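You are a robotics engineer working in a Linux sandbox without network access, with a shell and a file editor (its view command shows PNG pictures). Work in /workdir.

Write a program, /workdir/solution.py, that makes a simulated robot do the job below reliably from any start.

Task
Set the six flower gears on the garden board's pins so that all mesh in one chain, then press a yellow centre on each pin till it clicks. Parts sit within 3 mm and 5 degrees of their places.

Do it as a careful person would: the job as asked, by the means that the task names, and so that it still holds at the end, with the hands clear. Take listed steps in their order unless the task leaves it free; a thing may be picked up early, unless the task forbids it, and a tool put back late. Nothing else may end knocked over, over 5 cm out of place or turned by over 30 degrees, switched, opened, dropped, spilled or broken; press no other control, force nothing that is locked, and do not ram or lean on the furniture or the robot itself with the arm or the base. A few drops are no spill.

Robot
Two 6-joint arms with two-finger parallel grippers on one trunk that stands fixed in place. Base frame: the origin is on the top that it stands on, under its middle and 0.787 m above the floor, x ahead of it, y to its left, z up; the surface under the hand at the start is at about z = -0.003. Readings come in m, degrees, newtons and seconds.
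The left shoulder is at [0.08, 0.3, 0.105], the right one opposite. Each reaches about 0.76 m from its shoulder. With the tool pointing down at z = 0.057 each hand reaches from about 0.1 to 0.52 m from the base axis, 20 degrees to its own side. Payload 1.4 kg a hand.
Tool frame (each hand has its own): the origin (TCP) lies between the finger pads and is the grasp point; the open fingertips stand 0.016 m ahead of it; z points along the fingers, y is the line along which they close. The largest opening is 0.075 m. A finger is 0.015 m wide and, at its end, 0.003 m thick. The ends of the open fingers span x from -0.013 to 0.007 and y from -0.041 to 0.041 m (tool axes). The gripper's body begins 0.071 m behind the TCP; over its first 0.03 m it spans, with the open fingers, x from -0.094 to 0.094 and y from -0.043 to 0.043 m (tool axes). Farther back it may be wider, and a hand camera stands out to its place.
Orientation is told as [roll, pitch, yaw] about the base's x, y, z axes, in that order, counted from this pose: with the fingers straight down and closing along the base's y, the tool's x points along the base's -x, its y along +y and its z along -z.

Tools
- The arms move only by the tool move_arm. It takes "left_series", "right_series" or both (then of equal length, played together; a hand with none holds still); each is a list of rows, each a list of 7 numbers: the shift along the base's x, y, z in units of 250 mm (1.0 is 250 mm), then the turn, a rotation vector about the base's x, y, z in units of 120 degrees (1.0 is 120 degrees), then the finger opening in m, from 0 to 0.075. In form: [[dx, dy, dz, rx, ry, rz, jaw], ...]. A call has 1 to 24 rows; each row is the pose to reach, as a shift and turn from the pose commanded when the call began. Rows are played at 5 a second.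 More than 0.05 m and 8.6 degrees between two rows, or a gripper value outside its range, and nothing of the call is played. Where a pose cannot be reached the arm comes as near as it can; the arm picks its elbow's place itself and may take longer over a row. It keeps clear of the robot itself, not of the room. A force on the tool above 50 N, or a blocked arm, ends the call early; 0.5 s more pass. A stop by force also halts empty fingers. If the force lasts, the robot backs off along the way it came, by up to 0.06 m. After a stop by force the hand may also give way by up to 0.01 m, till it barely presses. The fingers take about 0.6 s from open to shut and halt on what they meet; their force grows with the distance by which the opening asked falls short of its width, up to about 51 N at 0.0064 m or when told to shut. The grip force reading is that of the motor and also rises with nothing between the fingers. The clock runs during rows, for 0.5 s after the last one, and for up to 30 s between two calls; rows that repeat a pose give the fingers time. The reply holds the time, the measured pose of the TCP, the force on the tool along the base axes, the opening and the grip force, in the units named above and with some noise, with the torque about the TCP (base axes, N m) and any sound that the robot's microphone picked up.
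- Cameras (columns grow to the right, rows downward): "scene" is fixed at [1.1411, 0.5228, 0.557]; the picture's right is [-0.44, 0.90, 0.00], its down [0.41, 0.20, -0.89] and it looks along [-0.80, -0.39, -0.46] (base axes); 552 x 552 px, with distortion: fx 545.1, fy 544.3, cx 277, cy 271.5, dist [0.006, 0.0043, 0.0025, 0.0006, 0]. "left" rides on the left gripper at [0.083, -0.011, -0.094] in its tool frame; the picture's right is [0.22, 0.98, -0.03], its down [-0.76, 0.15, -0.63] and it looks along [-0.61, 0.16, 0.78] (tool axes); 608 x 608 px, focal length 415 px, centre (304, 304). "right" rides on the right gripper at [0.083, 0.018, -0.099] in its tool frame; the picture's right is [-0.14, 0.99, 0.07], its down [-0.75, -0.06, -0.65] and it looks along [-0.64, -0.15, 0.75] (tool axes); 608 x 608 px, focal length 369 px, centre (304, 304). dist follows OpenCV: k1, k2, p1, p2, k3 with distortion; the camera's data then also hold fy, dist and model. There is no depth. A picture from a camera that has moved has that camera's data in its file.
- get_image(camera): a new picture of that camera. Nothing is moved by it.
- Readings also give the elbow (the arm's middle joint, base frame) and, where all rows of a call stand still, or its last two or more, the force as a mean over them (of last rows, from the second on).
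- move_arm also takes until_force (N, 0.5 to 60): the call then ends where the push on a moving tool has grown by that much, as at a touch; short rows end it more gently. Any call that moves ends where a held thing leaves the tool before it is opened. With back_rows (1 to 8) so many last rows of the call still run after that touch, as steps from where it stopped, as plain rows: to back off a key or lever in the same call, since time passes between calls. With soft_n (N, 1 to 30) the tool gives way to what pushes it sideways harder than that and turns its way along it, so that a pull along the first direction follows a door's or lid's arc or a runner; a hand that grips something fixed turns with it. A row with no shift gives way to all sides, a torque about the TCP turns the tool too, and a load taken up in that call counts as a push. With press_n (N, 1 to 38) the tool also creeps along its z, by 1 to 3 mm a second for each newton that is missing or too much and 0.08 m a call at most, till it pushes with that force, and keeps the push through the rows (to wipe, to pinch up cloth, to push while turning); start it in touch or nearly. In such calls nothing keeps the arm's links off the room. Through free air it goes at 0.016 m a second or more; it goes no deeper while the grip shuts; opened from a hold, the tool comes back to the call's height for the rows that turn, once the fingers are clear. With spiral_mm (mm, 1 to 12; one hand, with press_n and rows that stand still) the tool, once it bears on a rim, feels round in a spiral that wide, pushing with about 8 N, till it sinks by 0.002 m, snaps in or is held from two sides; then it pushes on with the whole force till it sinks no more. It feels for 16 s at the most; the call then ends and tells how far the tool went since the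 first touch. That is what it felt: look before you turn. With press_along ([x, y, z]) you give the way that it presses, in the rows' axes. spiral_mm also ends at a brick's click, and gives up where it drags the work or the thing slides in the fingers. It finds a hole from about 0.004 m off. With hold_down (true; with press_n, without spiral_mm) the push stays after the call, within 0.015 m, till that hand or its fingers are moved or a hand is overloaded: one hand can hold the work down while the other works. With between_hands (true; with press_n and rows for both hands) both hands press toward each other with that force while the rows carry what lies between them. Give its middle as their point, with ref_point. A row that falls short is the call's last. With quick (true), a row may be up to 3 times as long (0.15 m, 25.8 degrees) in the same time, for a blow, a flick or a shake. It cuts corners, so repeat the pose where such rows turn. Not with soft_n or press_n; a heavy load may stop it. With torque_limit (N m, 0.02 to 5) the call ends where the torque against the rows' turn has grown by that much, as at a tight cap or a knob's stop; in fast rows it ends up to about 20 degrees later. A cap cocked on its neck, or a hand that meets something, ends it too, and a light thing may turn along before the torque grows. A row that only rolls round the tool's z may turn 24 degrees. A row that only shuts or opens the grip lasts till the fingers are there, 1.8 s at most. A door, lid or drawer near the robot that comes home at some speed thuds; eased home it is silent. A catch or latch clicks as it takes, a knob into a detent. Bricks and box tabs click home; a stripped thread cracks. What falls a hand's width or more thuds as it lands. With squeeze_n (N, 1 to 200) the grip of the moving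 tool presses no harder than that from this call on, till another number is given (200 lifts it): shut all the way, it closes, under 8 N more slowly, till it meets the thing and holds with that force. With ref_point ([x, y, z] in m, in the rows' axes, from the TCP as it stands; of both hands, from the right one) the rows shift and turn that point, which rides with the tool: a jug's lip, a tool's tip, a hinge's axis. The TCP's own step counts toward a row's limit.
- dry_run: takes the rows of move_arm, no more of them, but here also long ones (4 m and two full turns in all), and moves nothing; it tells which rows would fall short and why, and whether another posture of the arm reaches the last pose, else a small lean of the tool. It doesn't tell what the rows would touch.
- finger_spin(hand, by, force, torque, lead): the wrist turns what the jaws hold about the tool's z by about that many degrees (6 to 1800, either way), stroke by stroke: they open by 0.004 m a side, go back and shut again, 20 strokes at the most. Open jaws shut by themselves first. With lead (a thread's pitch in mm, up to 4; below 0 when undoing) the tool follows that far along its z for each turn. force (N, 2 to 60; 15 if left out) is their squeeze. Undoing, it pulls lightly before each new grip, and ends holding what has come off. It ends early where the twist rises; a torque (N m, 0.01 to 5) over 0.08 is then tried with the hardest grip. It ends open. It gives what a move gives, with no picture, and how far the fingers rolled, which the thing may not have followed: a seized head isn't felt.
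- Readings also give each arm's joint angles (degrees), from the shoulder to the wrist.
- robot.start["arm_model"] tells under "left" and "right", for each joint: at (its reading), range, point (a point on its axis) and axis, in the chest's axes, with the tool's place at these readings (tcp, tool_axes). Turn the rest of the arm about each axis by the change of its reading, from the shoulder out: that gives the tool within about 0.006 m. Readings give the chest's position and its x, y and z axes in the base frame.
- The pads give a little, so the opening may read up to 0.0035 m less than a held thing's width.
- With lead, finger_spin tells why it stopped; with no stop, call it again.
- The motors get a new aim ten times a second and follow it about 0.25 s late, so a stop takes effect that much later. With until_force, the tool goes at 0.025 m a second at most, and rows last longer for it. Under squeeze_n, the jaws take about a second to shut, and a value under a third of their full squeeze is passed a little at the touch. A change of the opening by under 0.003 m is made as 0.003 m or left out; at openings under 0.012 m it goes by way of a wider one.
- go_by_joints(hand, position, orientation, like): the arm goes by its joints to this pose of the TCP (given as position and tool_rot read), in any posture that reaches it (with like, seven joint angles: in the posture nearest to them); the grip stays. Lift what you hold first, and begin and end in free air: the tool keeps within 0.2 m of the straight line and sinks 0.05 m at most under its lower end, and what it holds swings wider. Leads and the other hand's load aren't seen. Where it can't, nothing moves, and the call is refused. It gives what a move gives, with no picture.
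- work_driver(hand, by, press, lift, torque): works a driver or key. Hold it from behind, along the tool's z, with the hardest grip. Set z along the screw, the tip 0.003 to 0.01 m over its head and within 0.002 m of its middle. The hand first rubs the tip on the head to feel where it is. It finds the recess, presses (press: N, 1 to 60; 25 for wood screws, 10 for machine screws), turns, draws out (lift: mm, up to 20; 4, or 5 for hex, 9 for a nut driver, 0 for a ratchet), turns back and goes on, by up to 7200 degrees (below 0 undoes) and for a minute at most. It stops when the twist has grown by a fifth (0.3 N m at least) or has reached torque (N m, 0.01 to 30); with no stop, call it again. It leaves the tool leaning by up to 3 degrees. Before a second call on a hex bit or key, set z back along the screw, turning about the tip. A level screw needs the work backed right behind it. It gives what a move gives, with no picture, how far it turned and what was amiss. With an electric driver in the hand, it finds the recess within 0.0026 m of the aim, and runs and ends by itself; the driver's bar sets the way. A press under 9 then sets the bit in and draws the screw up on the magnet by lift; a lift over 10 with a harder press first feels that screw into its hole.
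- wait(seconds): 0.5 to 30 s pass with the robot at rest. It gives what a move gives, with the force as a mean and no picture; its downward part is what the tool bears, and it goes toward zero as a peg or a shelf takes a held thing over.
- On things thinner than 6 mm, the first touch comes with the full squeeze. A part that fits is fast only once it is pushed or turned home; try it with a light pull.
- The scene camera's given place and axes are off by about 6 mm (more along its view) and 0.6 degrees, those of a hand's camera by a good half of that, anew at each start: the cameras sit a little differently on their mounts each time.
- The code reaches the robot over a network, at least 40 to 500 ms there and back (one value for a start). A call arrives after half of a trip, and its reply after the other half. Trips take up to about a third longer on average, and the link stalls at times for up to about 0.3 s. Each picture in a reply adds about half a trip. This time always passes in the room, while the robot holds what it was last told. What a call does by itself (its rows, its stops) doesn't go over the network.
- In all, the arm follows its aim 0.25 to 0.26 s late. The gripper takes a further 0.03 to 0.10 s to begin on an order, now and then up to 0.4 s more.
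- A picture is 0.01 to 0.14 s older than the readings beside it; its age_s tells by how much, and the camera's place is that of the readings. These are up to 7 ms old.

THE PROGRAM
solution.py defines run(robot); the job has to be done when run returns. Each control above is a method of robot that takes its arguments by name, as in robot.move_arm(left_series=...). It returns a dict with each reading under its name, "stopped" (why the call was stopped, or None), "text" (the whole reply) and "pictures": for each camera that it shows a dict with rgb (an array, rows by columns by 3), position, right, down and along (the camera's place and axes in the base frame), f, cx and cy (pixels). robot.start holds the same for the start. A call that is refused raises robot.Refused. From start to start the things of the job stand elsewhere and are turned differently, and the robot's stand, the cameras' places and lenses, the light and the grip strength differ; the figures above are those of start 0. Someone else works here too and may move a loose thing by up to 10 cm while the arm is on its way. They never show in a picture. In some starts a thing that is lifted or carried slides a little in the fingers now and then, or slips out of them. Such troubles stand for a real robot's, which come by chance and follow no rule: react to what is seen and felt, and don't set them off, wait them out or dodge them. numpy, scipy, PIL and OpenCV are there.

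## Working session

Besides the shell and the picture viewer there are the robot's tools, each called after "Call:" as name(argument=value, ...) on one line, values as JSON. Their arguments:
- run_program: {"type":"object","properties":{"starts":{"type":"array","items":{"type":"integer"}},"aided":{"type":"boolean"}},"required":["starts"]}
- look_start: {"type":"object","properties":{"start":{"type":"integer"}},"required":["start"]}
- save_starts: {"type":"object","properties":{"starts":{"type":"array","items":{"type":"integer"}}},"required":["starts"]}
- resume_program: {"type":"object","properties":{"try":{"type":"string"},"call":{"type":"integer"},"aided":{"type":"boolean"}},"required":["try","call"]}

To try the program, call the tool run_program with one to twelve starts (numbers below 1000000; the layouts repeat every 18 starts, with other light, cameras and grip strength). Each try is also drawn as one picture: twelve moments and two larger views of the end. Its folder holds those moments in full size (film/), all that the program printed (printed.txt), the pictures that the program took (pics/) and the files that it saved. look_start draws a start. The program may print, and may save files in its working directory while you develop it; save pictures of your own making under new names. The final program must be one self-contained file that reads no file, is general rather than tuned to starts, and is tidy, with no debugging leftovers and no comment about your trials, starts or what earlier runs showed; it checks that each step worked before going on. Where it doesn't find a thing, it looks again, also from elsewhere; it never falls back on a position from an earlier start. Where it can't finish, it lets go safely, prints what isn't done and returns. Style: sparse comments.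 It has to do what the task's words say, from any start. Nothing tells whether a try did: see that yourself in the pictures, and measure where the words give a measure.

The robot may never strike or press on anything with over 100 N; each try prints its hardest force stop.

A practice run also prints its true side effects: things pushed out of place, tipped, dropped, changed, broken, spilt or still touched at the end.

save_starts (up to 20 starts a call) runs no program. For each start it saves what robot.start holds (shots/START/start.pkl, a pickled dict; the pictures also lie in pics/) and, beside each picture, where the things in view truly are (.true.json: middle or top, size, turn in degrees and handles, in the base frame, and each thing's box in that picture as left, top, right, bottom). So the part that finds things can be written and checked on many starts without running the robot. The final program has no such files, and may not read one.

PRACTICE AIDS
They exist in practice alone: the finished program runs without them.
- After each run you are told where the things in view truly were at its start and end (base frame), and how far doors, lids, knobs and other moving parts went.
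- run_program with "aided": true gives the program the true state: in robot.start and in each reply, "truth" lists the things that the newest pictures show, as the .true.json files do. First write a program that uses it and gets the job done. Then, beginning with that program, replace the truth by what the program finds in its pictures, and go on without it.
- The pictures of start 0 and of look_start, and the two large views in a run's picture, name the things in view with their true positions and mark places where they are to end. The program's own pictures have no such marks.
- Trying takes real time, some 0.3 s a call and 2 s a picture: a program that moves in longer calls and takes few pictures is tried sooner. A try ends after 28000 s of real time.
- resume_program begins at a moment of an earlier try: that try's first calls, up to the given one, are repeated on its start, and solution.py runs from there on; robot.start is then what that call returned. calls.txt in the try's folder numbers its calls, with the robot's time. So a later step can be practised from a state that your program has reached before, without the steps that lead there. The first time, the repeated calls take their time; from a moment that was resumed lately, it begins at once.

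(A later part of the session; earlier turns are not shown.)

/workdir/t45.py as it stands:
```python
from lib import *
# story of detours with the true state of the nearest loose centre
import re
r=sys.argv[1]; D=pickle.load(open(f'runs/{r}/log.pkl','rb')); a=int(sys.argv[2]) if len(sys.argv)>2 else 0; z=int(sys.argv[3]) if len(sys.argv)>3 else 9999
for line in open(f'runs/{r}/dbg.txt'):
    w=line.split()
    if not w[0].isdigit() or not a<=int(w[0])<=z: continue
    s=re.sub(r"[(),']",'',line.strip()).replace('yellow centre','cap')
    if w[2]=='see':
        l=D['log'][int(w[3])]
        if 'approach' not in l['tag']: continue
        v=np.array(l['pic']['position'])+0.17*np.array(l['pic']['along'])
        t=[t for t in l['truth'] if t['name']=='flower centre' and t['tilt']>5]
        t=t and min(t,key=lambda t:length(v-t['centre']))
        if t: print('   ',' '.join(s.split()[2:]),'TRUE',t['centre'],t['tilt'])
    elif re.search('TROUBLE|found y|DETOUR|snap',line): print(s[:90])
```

```bash
cd /workdir && sed -i "s/elif re.search('TROUBLE|found y|DETOUR|snap',line): print(s\[:90\])/elif re.search('TROUBLE|found y|DETOUR',line): print(s[:44] if 'found' in s else s[:80])/; s/replace('yellow centre','cap')/replace('yellow centre','cap').replace('np.int64','')/" t45.py; python t45.py 025_start117 | tail -42
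```

```text
    see 165 90 0.38 [-17.6 -7.6 -3.8] -9.0 0.5 [] TRUE [0.287, -0.173, 0.013] 125
    see 165 180 0.47 [-14.5 -0.4 17.7] 12.5 0.5 [] TRUE [0.287, -0.173, 0.013] 125
476 915 TROUBLE the cap isnt where it was
483 936 found cap [0.67 90]
483 936 plan cap 90 right 30 64 7 61 2 DETOUR 75 [0.284 -0.179 0.01]
    see 168 90 0.66 [-1.7 -0.4 3.9] 6.7 0.8 [] TRUE [0.287, -0.173, 0.013] 125
486 945 plan cap 90 right 30 -6 11 50 2 DETOUR 75 [0.284 -0.179 0.01]
    see 169 90 0.55 [14.5 5.3 -11.2] -4.5 0.2 [] TRUE [0.287, -0.173, 0.013] 125
488 950 plan cap 90 left -20 -118 0 71 2 DETOUR 75 [0.296 -0.196 0.01]
    see 170 180 0.45 [-9.7 -0.8 17.4] 12.9 0.2 [] TRUE [0.287, -0.173, 0.013] 125
    see 170 180 0.45 [-9.7 -0.8 17.6] 13.0 0.2 [] TRUE [0.287, -0.173, 0.013] 125
492 963 TROUBLE the cap isnt where it was
499 984 found cap [0.69 90]
499 984 plan cap 90 right 30 65 7 62 2 DETOUR 75 [0.284 -0.179 0.01]
    see 173 90 0.64 [2.7 -0.8 4.4] 6.9 0.5 [] TRUE [0.287, -0.173, 0.013] 125
502 992 plan cap 90 right -25 -50 12 52 2 DETOUR 75 [0.299 -0.194 0.01]
    see 174 90 0.48 [-2.3 -0.4 4.9] 11.8 0.5 [] TRUE [0.287, -0.173, 0.013] 125
504 998 plan cap 90 right 30 63 16 58 2 DETOUR 75 [0.284 -0.179 0.01]
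    see 175 90 0.61 [1.9 1.3 -5.3] 6.5 0.5 [] TRUE [0.287, -0.173, 0.013] 125
506 1004 plan cap 90 right -25 -54 11 53 2 DETOUR 75 [0.299 -0.194 0.01]
    see 176 90 0.52 [-1.8 -1.4 3.9] 10.4 0.5 [] TRUE [0.287, -0.173, 0.013] 125
508 1011 TROUBLE the cap doesnt lie still
509 1013 plan cap 90 right 30 62 15 58 2 DETOUR 75 [0.284 -0.179 0.01]
    see 177 90 0.69 [-1.9 2.1 -4.7] 5.8 0.5 [] TRUE [0.287, -0.173, 0.013] 125
511 1018 plan cap 90 right 30 -9 10 50 2 DETOUR 75 [0.284 -0.179 0.01]
    see 178 90 0.57 [15.9 2.1 -11.2] -5.4 0.2 [180] TRUE [0.287, -0.173, 0.013] 125
513 1023 plan cap 90 left -20 -119 0 143 0 DETOUR 75 [0.296 -0.196 0.01]
    see 179 90 0.33 [-15.0 -3.1 8.2] 2.8 1.1 [] TRUE [0.287, -0.173, 0.013] 125
    see 179 90 0.38 [-13.4 1.8 11.3] 6.0 0.3 [] TRUE [0.287, -0.173, 0.013] 125
517 1036 TROUBLE the cap isnt where it was
524 1057 found cap [0.69 90 0.3 0]
524 1057 plan cap 90 right 30 65 6 65 2 DETOUR 75 [0.284 -0.179 0.01]
    see 182 90 0.66 [2.7 -1.8 5.6] 7.2 0.5 [] TRUE [0.287, -0.173, 0.013] 125
527 1066 plan cap 90 right -25 -49 12 52 2 DETOUR 75 [0.299 -0.194 0.01]
    see 183 90 0.4 [-2.5 0.6 5.6] 12.8 0.7 [] TRUE [0.287, -0.173, 0.013] 125
    see 183 90 0.4 [-2.5 0.6 5.7] 12.8 0.7 [] TRUE [0.287, -0.173, 0.013] 125
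529 1072 TROUBLE the cap isnt where it was
535 1086 found cap [0.6 0]
541 1103 found cap [0.6 0]
568 1149 found cap [0.6 0 0.44 90 0.42 90 0.
595 1196 found cap [0.6 0 0.44 90 0.42 90 0.
595 1196 TROUBLE the cap is nowhere to be seen
```

```bash
cd /workdir && python t45.py 025_start119 | head -50 | tail -42; echo;  python t45.py 025_start120 | head -36
```

```text
293 595 TROUBLE DEV DROP
    see 104 0 0.94 [8.8 -14.4 5.0] 6.0 0.4 [] TRUE [0.402, -0.319, 0.012] 82
    see 105 0 0.93 [-0.3 0.1 0.1] 6.1 0.4 [] TRUE [0.402, -0.319, 0.012] 82
    see 111 0 0.95 [1.9 -0.4 6.0] 6.6 0.2 [] TRUE [0.208, -0.051, 0.007] 127
346 701 found cap [0.87 0 0.76 0 0.54 0]
    see 120 0 0.54 [-0.8 1.9 0.1] 3.8 0.3 [] TRUE [0.208, -0.051, 0.007] 127
364 745 TROUBLE the cap missed its pin
374 764 TROUBLE the cap missed its pin
380 778 TROUBLE the cap needs another grip
    see 131 0 0.89 [-0.6 0.0 1.9] 2.5 0.8 [210 380] TRUE [0.212, -0.051, 0.007] 127
    see 132 0 0.89 [0.3 0.8 -0.2] 2.3 0.2 [180 390] TRUE [0.212, -0.051, 0.007] 127
410 843 found cap [0.41 0]
416 864 found cap [0.63 90 0.47 90 0.4 0]
416 864 plan cap 90 right 30 -10 12 56 2 DETOUR 75 [0.353 -0.387 0.007]
    see 142 90 0.82 [6.9 -5.8 -3.7] 4.0 0.4 [] TRUE [0.402, -0.319, 0.012] 82
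418 871 plan cap 90 right -25 100 9 61 2 DETOUR 75 [0.357 -0.388 0.007]
    see 143 90 0.79 [-4.1 2.2 2.4] 6.5 2.4 [] TRUE [0.402, -0.319, 0.012] 82
437 919 found cap [0.45 0 0.32 0]
443 940 found cap [0.51 180 0.46 0]
448 955 found cap [0.92 0 0.51 180 0.35 90]
    see 152 0 0.93 [-0.1 -1.4 0.2] 7.0 0.2 [] TRUE [0.212, -0.051, 0.007] 127
477 1026 found cap []
483 1047 found cap [0.53 180 0.5 90 0.32 90]
509 1095 found cap [0.62 0 0.44 90 0.41 90 0
    see 175 90 0.48 [-1.5 -2.8 -9.2] -1.2 0.9 [120] TRUE [0.212, -0.051, 0.007] 127
512 1116 plan cap 90 right 25 -69 3 127 2 DETOUR 75 [0.359 -0.367 0.007]
    see 176 90 0.46 [4.1 3.1 -1.0] -2.2 0.3 [] TRUE [0.212, -0.051, 0.007] 127
515 1127 plan cap 90 right -25 78 3 73 2 DETOUR 75 [0.357 -0.388 0.007]
    see 177 90 0.38 [-2.8 -0.4 2.6] 0.4 0.0 [] TRUE [0.212, -0.051, 0.007] 127
    see 177 90 0.41 [-6.1 -4.5 2.3] 0.2 0.2 [] TRUE [0.212, -0.051, 0.007] 127
518 1136 TROUBLE the cap isnt where it was
524 1149 found cap [0.56 90 0.36 0 0.35 0 0.
530 1169 found cap [0.58 90 0.36 0]
557 1222 found cap [0.58 90 0.48 90 0.44 0 0
584 1278 found cap [0.58 90 0.49 90 0.43 90 
584 1278 TROUBLE the cap is nowhere to be seen
589 1297 found cap [0.59 0 0.58 90 0.39 0 0.
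589 1297 TROUBLE no hand can bring the cap to its pin
595 1317 found cap []
601 1338 found cap [0.51 90 0.41 0 0.38 0 0.
627 1385 found cap [0.59 0 0.47 90 0.38 90 0
654 1440 found cap [0.59 0 0.41 90 0.39 90 0

71 123 found cap [0.94 0 0.94 0 0.93 0 0.92 
215 391 TROUBLE DEV DROP
228 409 TROUBLE DEV DROP
    see 85 0 0.88 [1.6 0.1 -6.6] -0.4 0.1 [] TRUE [0.413, -0.046, 0.001] 83
242 429 TROUBLE DEV DROP
    see 88 0 0.96 [0.6 0.6 -1.2] -1.2 0.4 [] TRUE [0.413, -0.046, 0.001] 83
    see 94 0 0.97 [1.5 1.1 3.3] 6.2 0.1 [365] TRUE [0.413, -0.046, 0.001] 83
    see 101 0 0.91 [0.4 1.3 3.0] 6.3 0.5 [] TRUE [0.413, -0.046, 0.001] 83
315 565 found cap [0.9 0 0.76 90 0.69 90]
    see 109 0 0.94 [4.2 -2.3 -1.1] 5.5 0.1 [] TRUE [0.179, -0.075, 0.001] 83
338 610 plan cap 90 left -10 119 2 82 2 DETOUR 75 [0.221 0.076 0.022]
    see 115 90 0.8 [-0.5 0.4 -3.6] -3.6 1.0 [] TRUE [0.179, -0.075, 0.001] 83
348 625 TROUBLE no free way for the left arm
354 637 TROUBLE the cap needs another grip
355 639 plan cap 90 right -25 100 5 72 2 DETOUR 75 [0.366 -0.269 0.004]
    see 118 90 0.65 [-0.3 -0.5 2.5] 2.5 1.9 [] TRUE [0.413, -0.046, 0.001] 83
377 692 found cap [0.67 90]
377 692 plan cap 90 right 0 -19 5 31 2 DETOUR 0 [0.361 -0.26 -0.003]
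    see 123 90 0.69 [1.1 0.7 -1.9] -1.9 1.3 [] TRUE [0.181, -0.077, 0.001] 83
395 734 found cap []
401 752 found cap [0.68 0]
    see 130 0 0.67 [-3.3 3.9 1.7] 4.7 0.2 [235] TRUE [0.36, -0.255, 0.023] 79
    see 131 0 0.74 [-0.2 -3.6 1.5] 6.2 0.2 [160] TRUE [0.36, -0.255, 0.023] 79
    see 132 0 0.71 [-1.0 1.0 0.6] 6.8 0.2 [235] TRUE [0.36, -0.255, 0.023] 79
    see 133 0 0.7 [0.4 -0.5 0.4] 7.2 0.2 [165] TRUE [0.36, -0.255, 0.023] 79
411 783 TROUBLE the cap doesnt lie still
    see 134 0 0.69 [-0.1 0.6 -0.8] 6.4 0.3 [235] TRUE [0.36, -0.255, 0.023] 79
    see 135 0 0.67 [1.0 -1.0 -0.8] 5.6 0.2 [165] TRUE [0.36, -0.255, 0.023] 79
    see 136 0 0.71 [-1.0 1.1 0.9] 6.4 0.1 [235] TRUE [0.36, -0.255, 0.023] 79
    see 137 0 0.71 [0.5 -0.7 0.1] 6.5 0.2 [165] TRUE [0.36, -0.255, 0.023] 79
420 807 TROUBLE the cap doesnt lie still
    see 138 0 0.74 [-0.8 0.7 -0.3] 6.3 0.1 [235] TRUE [0.36, -0.255, 0.023] 79
    see 139 0 0.7 [0.4 -0.4 0.8] 7.1 0.1 [160] TRUE [0.36, -0.255, 0.023] 79
    see 140 0 0.7 [-0.6 -0.1 0.4] 7.4 0.1 [235] TRUE [0.36, -0.255, 0.023] 79
    see 141 0 0.68 [1.3 -0.4 -1.3] 6.1 0.2 [165] TRUE [0.36, -0.255, 0.023] 79
429 831 TROUBLE the cap doesnt lie still
```

```bash
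cd /workdir && ls && wc -l src/*.py && cat build.sh && cat src/job.py
```

```text
__pycache__
build.sh
byc.py
capset6221.pkl
capset6222.pkl
crop.py
dump.py
e1.py
e2.py
e3.py
e4.py
e5.py
e6.py
e7.py
ed.py
fn.sh
lg.sh
lib.py
mont.py
pics
runs
shots
show.py
solution.py
src
src_old1
src_old2
src_old3
src_old4
src_old5
start0
t1.py
t10.py
t11.py
t12.py
t13.py
t14.py
t15.py
t16.py
t17.py
t18.py
t19.py
t2.py
t20.py
t21.py
t22.py
t23.py
t24.py
t25.py
t26.py
t27.py
t28.py
t29.py
t3.py
t30.py
t31.py
t32.py
t33.py
t34.py
t35.py
t36.py
t37.py
t38.py
t39.py
t4.py
t40.py
t41.py
t42.py
t43.py
t44.py
t45.py
t46.py
t47.py
t48.py
t49.py
t5.py
t50.py
t51.py
t52.py
t53.py
t54.py
t6.py
t7.py
t8.py
t9.py
tr.sh
turnset.pkl
v
   216 src/arm.py
   349 src/board.py
     2 src/drops.py
   433 src/job.py
   195 src/kin.py
    50 src/log.py
   289 src/parts.py
    46 src/probe1.py
    51 src/probe2.py
    24 src/probe3.py
    13 src/probe4.py
    16 src/probe5.py
    38 src/probe_base.py
   371 src/room.py
   139 src/view.py
  2232 total
#!/bin/bash
# build.sh dev [extra] : with logging ; build.sh final : clean
cd /workdir
F="src/kin.py src/view.py src/board.py src/parts.py src/arm.py src/room.py src/job.py"
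if [ "$1" = final ]; then cat $F | grep -vE '^\s*dbg[(.]' > solution.py; else cat $F $2 src/log.py > solution.py; fi
python -m py_compile solution.py && wc -l solution.py


# ---------------------------------------------------------------- the job

PAD, FINGERTIPS = np.array([-1.5, 0, 11]) * MM, np.array([[-7, 0, 16.5], [5.3, 0, 16.1]]) * MM
OVER_PINS = 14 * MM
PRESS_FORCES = (10, 18, 26, 34, 42)
ATTEMPTS = 12


def hold_on(part, yaw, lean):
    """The tool's pose on a part, in the part's frame."""
    axes = tool_axes(yaw, lean)
    return frame(axes, flat3(-axes @ PAD, part.grip_floor + part.tip_gap - (FINGERTIPS @ axes[2]).min()))


def before(arm, pose, distance):
    """Where the tool waits to go to pose: back along the fingers or, near the arm's foot, over it."""
    back = pose @ frame(None, -UP * distance)
    return raised(pose, distance) if arm.posture(back) is None else back


def persist(step, attempts, tidy=lambda: None):
    for _ in range(attempts):
        try:
            step()
            return True
        except Trouble as trouble:
            print(f"Setback: {trouble}.")
            dbg('TROUBLE', trouble)
        with suppress(Trouble):
            tidy()
    return False


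class Job:
    def __init__(self, robot):
        self.arms = [Arm(robot, "left"), Arm(robot, "right")]
        self.room = Room(self.arms)
        self.gears, self.caps = {}, {}
        self.load = None

    # planning

    def target(self, item, pin):
        """The poses in which item may sit at that pin, and what the hand must keep clear of there."""
        part, board, step, phase = item.part, self.room.board, 15.0, 0.0
        if isinstance(part, Gear) and pin > 0:
            neighbour, line, step = self.gears[pin - 1], bearing(board.pins[pin] - board.pins[pin - 1]), part.step / RAD
            phase = line + 180 + step * (0.5 - (bearing(neighbour.seat[:, 0]) - line) * RAD / neighbour.part.step)
        gear = self.gears.get(pin)
        solids = self.room.solids([item, gear]) + (part_solids(gear.part, board.pose @ gear.seat)[::2] if gear else [])
        poses = [board.pose @ frame(spin(phase + a), board.pins[pin] + UP * part.seat_height) for a in np.arange(0, 359, step)]
        return Record(poses=poses, solids=solids, final=True, tip=0)

    def detours(self, item, pin):
        """Targets on the way to the pin: they tip a fallen centre toward upright, or bring a part to a handier place."""
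        part, solids = item.part, self.room.solids([item])
        end = item.pose[:3, 3] if part.turn else apply(self.room.board.pose, self.room.board.pins[pin])
        foot = min((arm.chain.foot for arm in self.arms), key=lambda foot: length(foot - end))
        spots = sorted(self.room.free_spots(item), key=lambda s: abs(length(s - foot) - 0.27) + 2 * (s[2] - self.room.table))
        for tip, spot in product((75, 0) if part.turn else (0,), spots):
            if (length(spot - foot) < 0.42) if tip else (length(spot - item.pose[:3, 3]) > 0.02 or part.turn == 90):
                yaws = bearing(spot - foot) + (np.array([-90, 90, -70, 70, -110, 110]) if part.turn else np.arange(0, 360, 30))
                tipped = part.resting(part.turn - tip) @ inv(part.body) if tip else frame()
                yield Record(poses=[frame(spin(yaw), spot) @ tipped for yaw in yaws], solids=solids, final=False, tip=tip)

    def spare_room(self, arm, pose, hold, part, solids, margin):
        """The arm's clearance with that hold on a part at pose; minus one where it can't reach there and lift from there."""
        goal = pose @ hold
        outward = 3.5 * MM * margin * unit(goal[:3, 3] - arm.chain.foot)
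        q = arm.posture(frame(None, UP * self.lift(pose) + outward) @ goal, margin=margin)
        q = None if q is None else arm.posture(goal, q, margin)
        return -1 if q is None else clearance(arm.balls(q, gripper_balls(part.opening, arm.mount)), solids)

    def best_end(self, arm, part, hold, target, margin):
        """The cost and the pose of the best way to set a part, held so, on target."""
        def aside(pose):
            goal = pose @ hold
            return abs(wrap(bearing(goal[:, 1]) - 90 - bearing(goal[:3, 3] - arm.chain.foot)))

        # An upside-down centre can be tipped either way about the line along which the fingers close.
        facings = [frame(spin(side - bearing(hold[:, 1]))) for side in (90, -90)] if part.turn == 180 else [frame()]
        best = math.inf, None
        for pose in sorted((pose @ facing for pose in target.poses for facing in facings), key=aside):
            if aside(pose) < 115 and 0.2 * aside(pose) < best[0]:
                spare = self.spare_room(arm, pose, hold, part, target.solids, margin)
                cost = 0.2 * aside(pose) + 3 * max(8 - spare / MM, 0)
                if spare > (0.7 * margin if target.final else -1) * MM and cost < best[0]:
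                    best = cost, pose
        return best

    def holds(self, item, margin):
        """The ways in which a hand can pick item up, cheapest first."""
        part, found = item.part, []
        solids = self.room.solids([item]) + part_solids(part, item.pose)[2:]
        for arm, lean in product(self.arms, range(-40 if part.turn else 0, 50, 5)):
            way, own = item.pose[:3, 3] - arm.chain.foot, bearing(item.pose[:, 0])
            yaws = [own, own + 180] if part.turn == 90 else bearing(way) + np.arange(-90, 91, 15)
            for yaw in yaws if length(way) < 0.72 else ():
                hold = hold_on(part, yaw - own, lean)
                spare = self.spare_room(arm, item.pose, hold, part, solids, margin)
                if spare > (margin - 2) * MM:
                    cost = abs(lean) + 0.15 * abs(wrap(yaw - bearing(way))) + 20 * length(way) + 3 * max(8 - spare / MM, 0)
                    cost += item.hindrance(yaw) + part.crank * max(abs(wrap(yaw - own)) - 140, 0) * (0.1 + lean / 50)
                    blind = lean > 20 and self.room.hides(item, yaw)
                    found.append(Record(arm=arm, hold=hold, yaw=yaw, lean=lean, cost=cost, blind=blind))
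                    dbg.note(Record(log=vars(found[-1])), text=(arm.side, lean, round(wrap(yaw - bearing(way))), round(spare / MM)))
        return sorted(found, key=lambda h: h.cost)

    def plan(self, item, targets, margin):
        """The hold that best serves both to pick item up and to set it on the first possible target, or None."""
        holds = self.holds(item, margin)
        for target in targets:
            best, lowest = None, math.inf
            for h in holds:
                if h.cost < lowest and not (h.blind and target.final):
                    cost, end = self.best_end(h.arm, item.part, h.hold, target, margin)
                    if h.cost + cost < lowest and h.arm.posture(before(h.arm, item.pose @ h.hold, 50 * MM)) is not None:
                        best, lowest = Record(**vars(h), item=item, end=end, final=target.final), h.cost + cost
            if best:
                dbg('plan', item.part.name, item.part.turn, best.text, round(lowest), margin, '' if target.final else ('DETOUR', target.tip, best.end[:3, 3].round(3).tolist()))
                return best
        return None

    def best_plan(self, kind, pin):
        items = self.choices(kind, pin)
        for direct, margin, item in product((True, False), (2, 0), items):
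            if not (direct and item.part.turn):
                plan = self.plan(item, [self.target(item, pin)] if direct else self.detours(item, pin), margin)
                if plan:
                    return plan
        items[0].lose(items[0].pose[:3, 3])
        raise Trouble(f"no hand can bring the {kind.name} to its pin")

    def lift(self, pose):
        """How far a part at pose has to go straight up."""
        board = self.room.board
        over_pins = board.pose[2, 3] + board.pin_height + OVER_PINS - pose[2, 3]
        return over_pins if board.beyond(pose[:3, 3]) < 0 else 25 * MM

    def choices(self, kind, pin):
        """The loose items of that kind, led by the one that leaves the handiest ones for the later pins."""
        loose = [item for item in self.room.items if item.kind is kind and item.seat is None]
        lost = [item for item in loose if item.pose is None]
        if len(lost) == len(loose):
            self.room.seek(lost)
        open_pins = [pin] + [p for p in self.gears if p != pin and p not in self.caps]
        pins = apply(self.room.board.pose, self.room.board.pins[open_pins])

        def strain(order):
            return sum(min(length(item.pose[:3, 3] - arm.chain.foot) ** 4 + length(place - arm.chain.foot) ** 4
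                           for arm in self.arms) for item, place in zip(order, pins))

        return min(permutations(item for item in loose if item.pose is not None), key=strain)

    # looking

    def see_item(self, arm, item, reaches):
        part, view = item.part, arm.look()
        view.hide([apply(inv(view.pose) @ pose, hull) for other, pose in self.room.placed([item])
                   if other.kind is item.kind for hull in other.part.hulls()])
        for reach in reaches:
            loose = reach > 0.01
            spread = reach, reach, 5 * MM if loose or not part.turn else 0.1 * MM
            match = part.locate(view, Guess(view, item.pose, spread, part.rocking if loose else 0.03), loose)
            dbg('see', view.number, match and (match.part.turn, round(match.quality, 2), ((match.pose - item.pose)[:3, 3] / MM).round(1).tolist(), round((match.pose[2, 3] - self.room.table) / MM, 1), round(slant(match.pose), 1), part.walls(view, match.pose)))
            if match and match.quality > part.fair - 0.1 * (reach < 0.02) and match.seen > 0.4:
                pose = match.pose
                item.pose = pose if isinstance(part, Gear) and slant(pose) > 3 else levelled(pose, part.height / 2)
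                item.part, item.walls = match.part, match.part.walls(view, pose) if loose else item.walls
                dbg.note(view, part=item.part.name, in_camera=inv(view.pose) @ match.pose)
                return
        self.room.mirages.append(item.pose)
        item.lose(item.pose[:3, 3])
        raise Trouble(f"the {part.name} isn't where it was")

    def see_grip(self, arm, view):
        """Updates how the held part lies in the fingers, where it shows well enough."""
        part, tool = arm.held, arm.pose()
        if not arm.grips(part):
            raise Trouble(f"the {part.name} isn't held any more")
        pose = tool @ arm.grip
        view, best = self.room.screened(view, pose), Record(quality=0, pose=pose)
        across = unit(np.cross(tool[:3, 1], (pose - view.pose)[:3, 3]))
        axes = np.c_[across, tool[:3, 1], np.cross(across, tool[:3, 1])]
        # A centre's outline between the fingers tells neither its distance nor its tilt.
        free = 1 if isinstance(part, Gear) else 0.02
        near, far = ((3, 0.5, 2 * free), (0.02, 0.04, 0.02), 0.45), ((12, 0.5, 6 * free), (0.05, 0.3 * free, 0.05), 0.55)
        for reach, tilt, enough in (near, far):
            match = part.locate(view, Guess(view, pose, np.array(reach) * MM, free * np.array(tilt), axes), reach[2] > 2)
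            dbg('grip', view.number, match and (round(match.quality, 2), ((inv(tool) @ match.pose - arm.grip)[:3, 3] / MM).round(1).tolist(), round((inv(tool) @ match.pose)[1, 3] / MM, 2), round(slant(inv(tool @ arm.grip) @ match.pose), 1)), arm.width / MM)
            if match and match.quality > max(enough, best.quality + 0.05):
                best = match
            if best.quality > 0.65:
                break
        dbg.note(view, part=arm.held.name, in_camera=inv(view.pose) @ best.pose)
        arm.grip = inv(tool) @ best.pose

    def see_on_pin(self, view, gear):
        """The pose of a seated gear as this view has it, or None."""
        pose = self.room.board.pose @ gear.seat
        match = gear.part.locate(self.room.screened(view, pose), Guess(view, pose, (8 * MM, 8 * MM, 3 * MM), 0.03))
        return match.pose if match and match.quality > 0.45 else None

    def see_board(self, arm, view):
        """The board's pose as this view has it."""
        board, view = self.room.board, copy(view)
        guess = inv(board.pose) @ view.pose
        view.hide(arm.held_hulls())
        nearest = sorted(self.gears.values(), key=lambda gear: length((board.pose @ gear.seat - arm.pose())[:2, 3]))[:2]
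        gears = [(gear, pose) for gear in nearest for pose in [self.see_on_pin(view, gear)] if pose is not None]
        view.hide([apply(inv(guess) @ i.seat, h) for i in self.room.items if i.seat is not None for h in i.part.hulls()])
        sight = board.locate(view, guess, hints=[(gear.seat[:3, 3], (inv(view.pose) @ pose)[:3, 3]) for gear, pose in gears])
        seen, support = view.pose @ inv(sight.camera), len(sight.seen) + (np.bincount(sight.edges[1]) > 12).sum()
        dbg('board', len(sight.seen), len(sight.uv), (board_doubt(sight)[:3] / MM).round(2).tolist(), ((guess - sight.camera)[:3, 3] / MM).round(1).tolist(), round(slant(seen), 1), [(((inv(seen @ g.seat) @ p)[:3, 3] / MM).round(1).tolist(), round(bearing((inv(seen @ g.seat) @ p)[:, 0]), 1)) for g, p in gears])
        for gear, pose in gears:
            off = inv(seen @ gear.seat) @ pose
            if length(off[:3, 3]) < 3 * MM:
                gear.seat, support = gear.seat @ frame(spin(bearing(off[:, 0]))), support + 3
        as_expected = length((guess - sight.camera)[:3, 3]) < 9 * MM and slant(seen) < 2
        board.lost = support < max(2 if as_expected else 5, 0.5 * len(sight.uv))
        if board.lost:
            raise Trouble("the board isn't where it was")
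        dbg.note(view, camera=sight.camera)
        board.place(sight)
        return seen

    def see_way(self, arm, seat):
        """The tool's pose that puts the held part in seat, and the part's present pose as from that seat."""
        view = arm.look()
        self.see_grip(arm, view)
        dbg.note(view, seat=seat)
        place = self.see_board(arm, view) @ seat
        off = inv(place) @ arm.pose() @ arm.grip
        dbg('OFF', (off[:3, 3] / MM).round(1).tolist(), round(bearing(off[:, 0]), 1), round(slant(off), 1), arm.load[:3].tolist())
        return place @ inv(arm.grip), off

    def see_seated(self, arm, item):
        place, off = self.room.board.pose @ item.seat, None
        for roll in (None, 0, 80, -80):
            view = arm.look() if roll is None else self.room.peer(arm, place[:3, 3], roll, 0.22)
            if view:
                place, pose = self.see_board(arm, view) @ item.seat, self.see_on_pin(view, item)
                off = None if pose is None else inv(place) @ pose
                dbg.note(view, seat=item.seat, part=item.part.name, in_camera=None if pose is None else inv(view.pose) @ pose, released=True)
                dbg('SEATED', view.number, off is not None and ((off[:3, 3] / MM).round(1).tolist(), round(bearing(off[:, 0]), 1), round(slant(off), 1)))
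            if off is not None:
                break
        if off is None or length(off[:2, 3]) > 4 * MM or off[2, 3] > 3 * MM or slant(off) > 4:
            item.lose(place[:3, 3])
            raise Trouble(f"the {item.part.name} doesn't sit on its pin")
        item.seat = item.seat @ frame(spin(bearing(off[:, 0])))

    # handling

    def approach(self, kind, pin):
        """Chooses an item for the pin and brings a hand before it; gives the plan."""
        for _ in range(4):
            plan = self.best_plan(kind, pin)
            arm, item, was = plan.arm, plan.item, copy(plan.item)
            arm.jaw = kind.opening
            self.room.go(arm, arm.reach(before(arm, item.pose @ plan.hold, 50 * MM)))
            self.see_item(arm, item, (16 * MM, 45 * MM))
            change, harder = inv(was.pose) @ item.pose, item.hindrance(plan.yaw) - was.hindrance(plan.yaw)
            moved = item.part is not was.part or length(change[:2, 3]) > 12 * MM or length(rotvec(change[:3, :3])) > 15 * RAD
            if not (moved or harder > 15 or (plan.final and plan.lean > 20 and self.room.hides(item, plan.yaw))):
                return plan
        raise Trouble(f"the {kind.name} doesn't lie still")

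    def pick(self, plan):
        arm, item, part = plan.arm, plan.item, plan.item.part
        arm.settle(before(arm, item.pose @ plan.hold, 22 * MM))
        self.see_item(arm, item, (5 * MM,))
        goal = item.pose @ plan.hold
        arm.glide(goal)
        for _ in range(2):
            if (arm.pose() - goal)[2, 3] > 1.5 * MM:
                dbg('down', ((arm.pose() - goal)[:3, 3] / MM).round(1).tolist())
                arm.play([arm.aim + arm.reach(goal) - arm.q])
        if (arm.pose() - goal)[2, 3] > 3 * MM and len(item.failed_yaws) < 2:
            item.failed_yaws.append(plan.yaw)
            raise Trouble(f"something beside the {part.name} is in the fingers' way")
        arm.set_jaw(0)
        dbg('width', arm.width / MM, part.grip_width / MM, ((arm.pose() - goal)[:3, 3] / MM).round(1).tolist())
        if not arm.grips(part):
            item.failed_yaws.append(plan.yaw)
            raise Trouble(f"the {part.name} wasn't gripped")
        self.load = Record(arm=arm, item=item, home=item.pose, tries=0)
        if isinstance(part, Gear) and slant(item.pose) < 1 and self.room.board.beyond(item.pose[:3, 3]) > 0:
            self.room.vacated.append(item.pose[:3, 3])
        arm.held, arm.grip, item.pose = part, inv(arm.pose()) @ item.pose, None
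        arm.grip[1, 3] = 0
        arm.glide(raised(goal, self.lift(self.load.home)))
        self.see_grip(arm, arm.look())

    def lower(self, arm, seat):
        """Carries the held part over its pin, lines it up and lowers it into seat."""
        board, part = self.room.board, arm.held
        rise = board.pin_height - seat[2, 3]
        self.room.go(arm, arm.reach(raised(board.pose @ seat @ inv(arm.grip), rise + OVER_PINS)))
        goal, off = self.see_way(arm, seat)
        for _ in range(5):
            arm.settle(raised(goal, rise + 5 * MM))
            goal, off = self.see_way(arm, seat)
            if length(off[:2, 3]) < 1.5 * MM:
                break
        arm.clicked = False
        entered = raised(goal, rise - 13 * MM)
        arm.glide(entered, 4 * MM)
        goal, off = self.see_way(arm, seat)
        if off[2, 3] > rise - 4 * MM:
            arm.play([arm.reach(frame(None, way * r * MM) @ entered) + arm.trim for r in (3, 5, 7, 0) for way in circle(6)])
            goal, off = self.see_way(arm, seat)
            if off[2, 3] > rise - 4 * MM:
                raise Trouble(f"the {part.name} missed its pin")
        for twist in (0, 0.25, 0.5) if isinstance(part, Gear) else ():
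            for turn in dict.fromkeys((twist, -twist, 0)):
                arm.glide(raised(goal @ arm.grip @ frame(rot(UP * turn * part.step)) @ inv(arm.grip), -(5 + 8 * twist) * MM), 4 * MM)
            goal, off = self.see_way(arm, seat)
            if off[2, 3] < 2.5 * MM:
                break
        if isinstance(part, Gear) and off[2, 3] > 5 * MM:
            raise Trouble(f"the {part.name} doesn't go down its pin")
        return frame(goal[:3, :3], flat3(arm.pose()[:3, 3], goal[2, 3]))

    def click(self, arm, place):
        for forces in (PRESS_FORCES[:-1], PRESS_FORCES):
            for force in forces:
                if not arm.clicked:
                    arm.press(place, force)
                    dbg('press', force, arm.reply.get('heard'), arm.load[:3].tolist())
            arm.press(place, 1)
            if arm.clicked:
                return
            # Let go for a moment, a centre that is held askew settles square on its pin.
            arm.set_jaw(arm.width + 6 * MM)
            arm.set_jaw(0)
        raise Trouble("the yellow centre didn't click")

    def release(self, arm):
        arm.set_jaw(arm.held.opening)
        arm.held = self.load = None

    def withdraw(self, arm):
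        """Lifts the hand, and what it holds, straight up and clear of the pins."""
        lowest = arm.pose() @ (arm.grip if arm.held else frame(None, FINGERTIPS[0]))
        if lowest[2, 3] < 0.09 and self.lift(lowest) > 0:
            arm.glide(raised(arm.pose(), self.lift(lowest)))

    def set_down(self, pose):
        arm, item = self.load.arm, self.load.item
        goal = pose @ inv(arm.grip)
        self.room.go(arm, arm.reach(raised(goal, self.lift(pose))))
        arm.glide(raised(goal, -3 * MM), 4 * MM)
        self.release(arm)
        item.lose(pose[:3, 3])
        self.withdraw(arm)

    def recover(self):
        for arm in self.arms:
            if arm.held:
                arm.set_jaw(0)
                if not arm.grips(arm.held):
                    print(f"The {arm.held.name} has slipped out of the fingers.")
                    self.load.item.lose(flat3(arm.pose()[:3, 3], self.room.table))
                    self.release(arm)
            elif arm.jaw == 0:
                arm.set_jaw(max(arm.width, 0.02) + 12 * MM)
            self.withdraw(arm)

    def mount(self, part, pin):
        room, done = self.room, self.gears if isinstance(part, Gear) else self.caps
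        if room.board.lost:
            room.seek_board()
        for _ in range(0 if self.load else 4):
            plan = self.approach(part, pin)
            self.pick(plan)
            if plan.final:
                break
            self.set_down(plan.end)
        if not self.load:
            raise Trouble(f"the {part.name} still doesn't lie ready for its pin")
        arm, item = self.load.arm, self.load.item
        end = self.best_end(arm, part, inv(arm.grip), self.target(item, pin), -2)[1]
        self.load.tries += 1
        if end is None or item.part.turn or self.load.tries > 2:
            self.set_down(self.load.home)
            raise Trouble(f"the {part.name} needs another grip")
        seat = inv(room.board.pose) @ end
        place = self.lower(arm, seat)
        if isinstance(part, Cap):
            self.click(arm, place)
        else:
            arm.press(place, 1)
        self.release(arm)
        item.seat = seat
        try:
            self.withdraw(arm)
            if isinstance(part, Gear):
                self.see_seated(arm, item)
        except Trouble:
            if item.seat is None:
                raise
        dbg.done(item)
        done[pin] = item

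    def work(self):
        room = self.room
        if not persist(room.survey, 3):
            return
        if all(persist(lambda: self.mount(gear, pin), ATTEMPTS, self.recover) for pin, gear in enumerate(room.gears)):
            for pin in 2 * list(self.gears):
                if pin not in self.caps:
                    persist(lambda: self.mount(room.cap, pin), ATTEMPTS // 2, self.recover)

    def finish(self):
        if self.load and not persist(lambda: self.set_down(self.load.home), 1):
            self.release(self.load.arm)
        for arm in self.arms:
            persist(lambda: self.room.park(arm), 2, self.recover)
        for name, done in (("gears", self.gears), ("centres", self.caps)):
            if len(done) < len(GEARS):
                print(f"Not done: {len(GEARS) - len(done)} of the {name} are not on their pins.")


def run(robot):
    job = Job(robot)
    dbg.job = job
    try:
        job.work()
    finally:
        job.finish()
```

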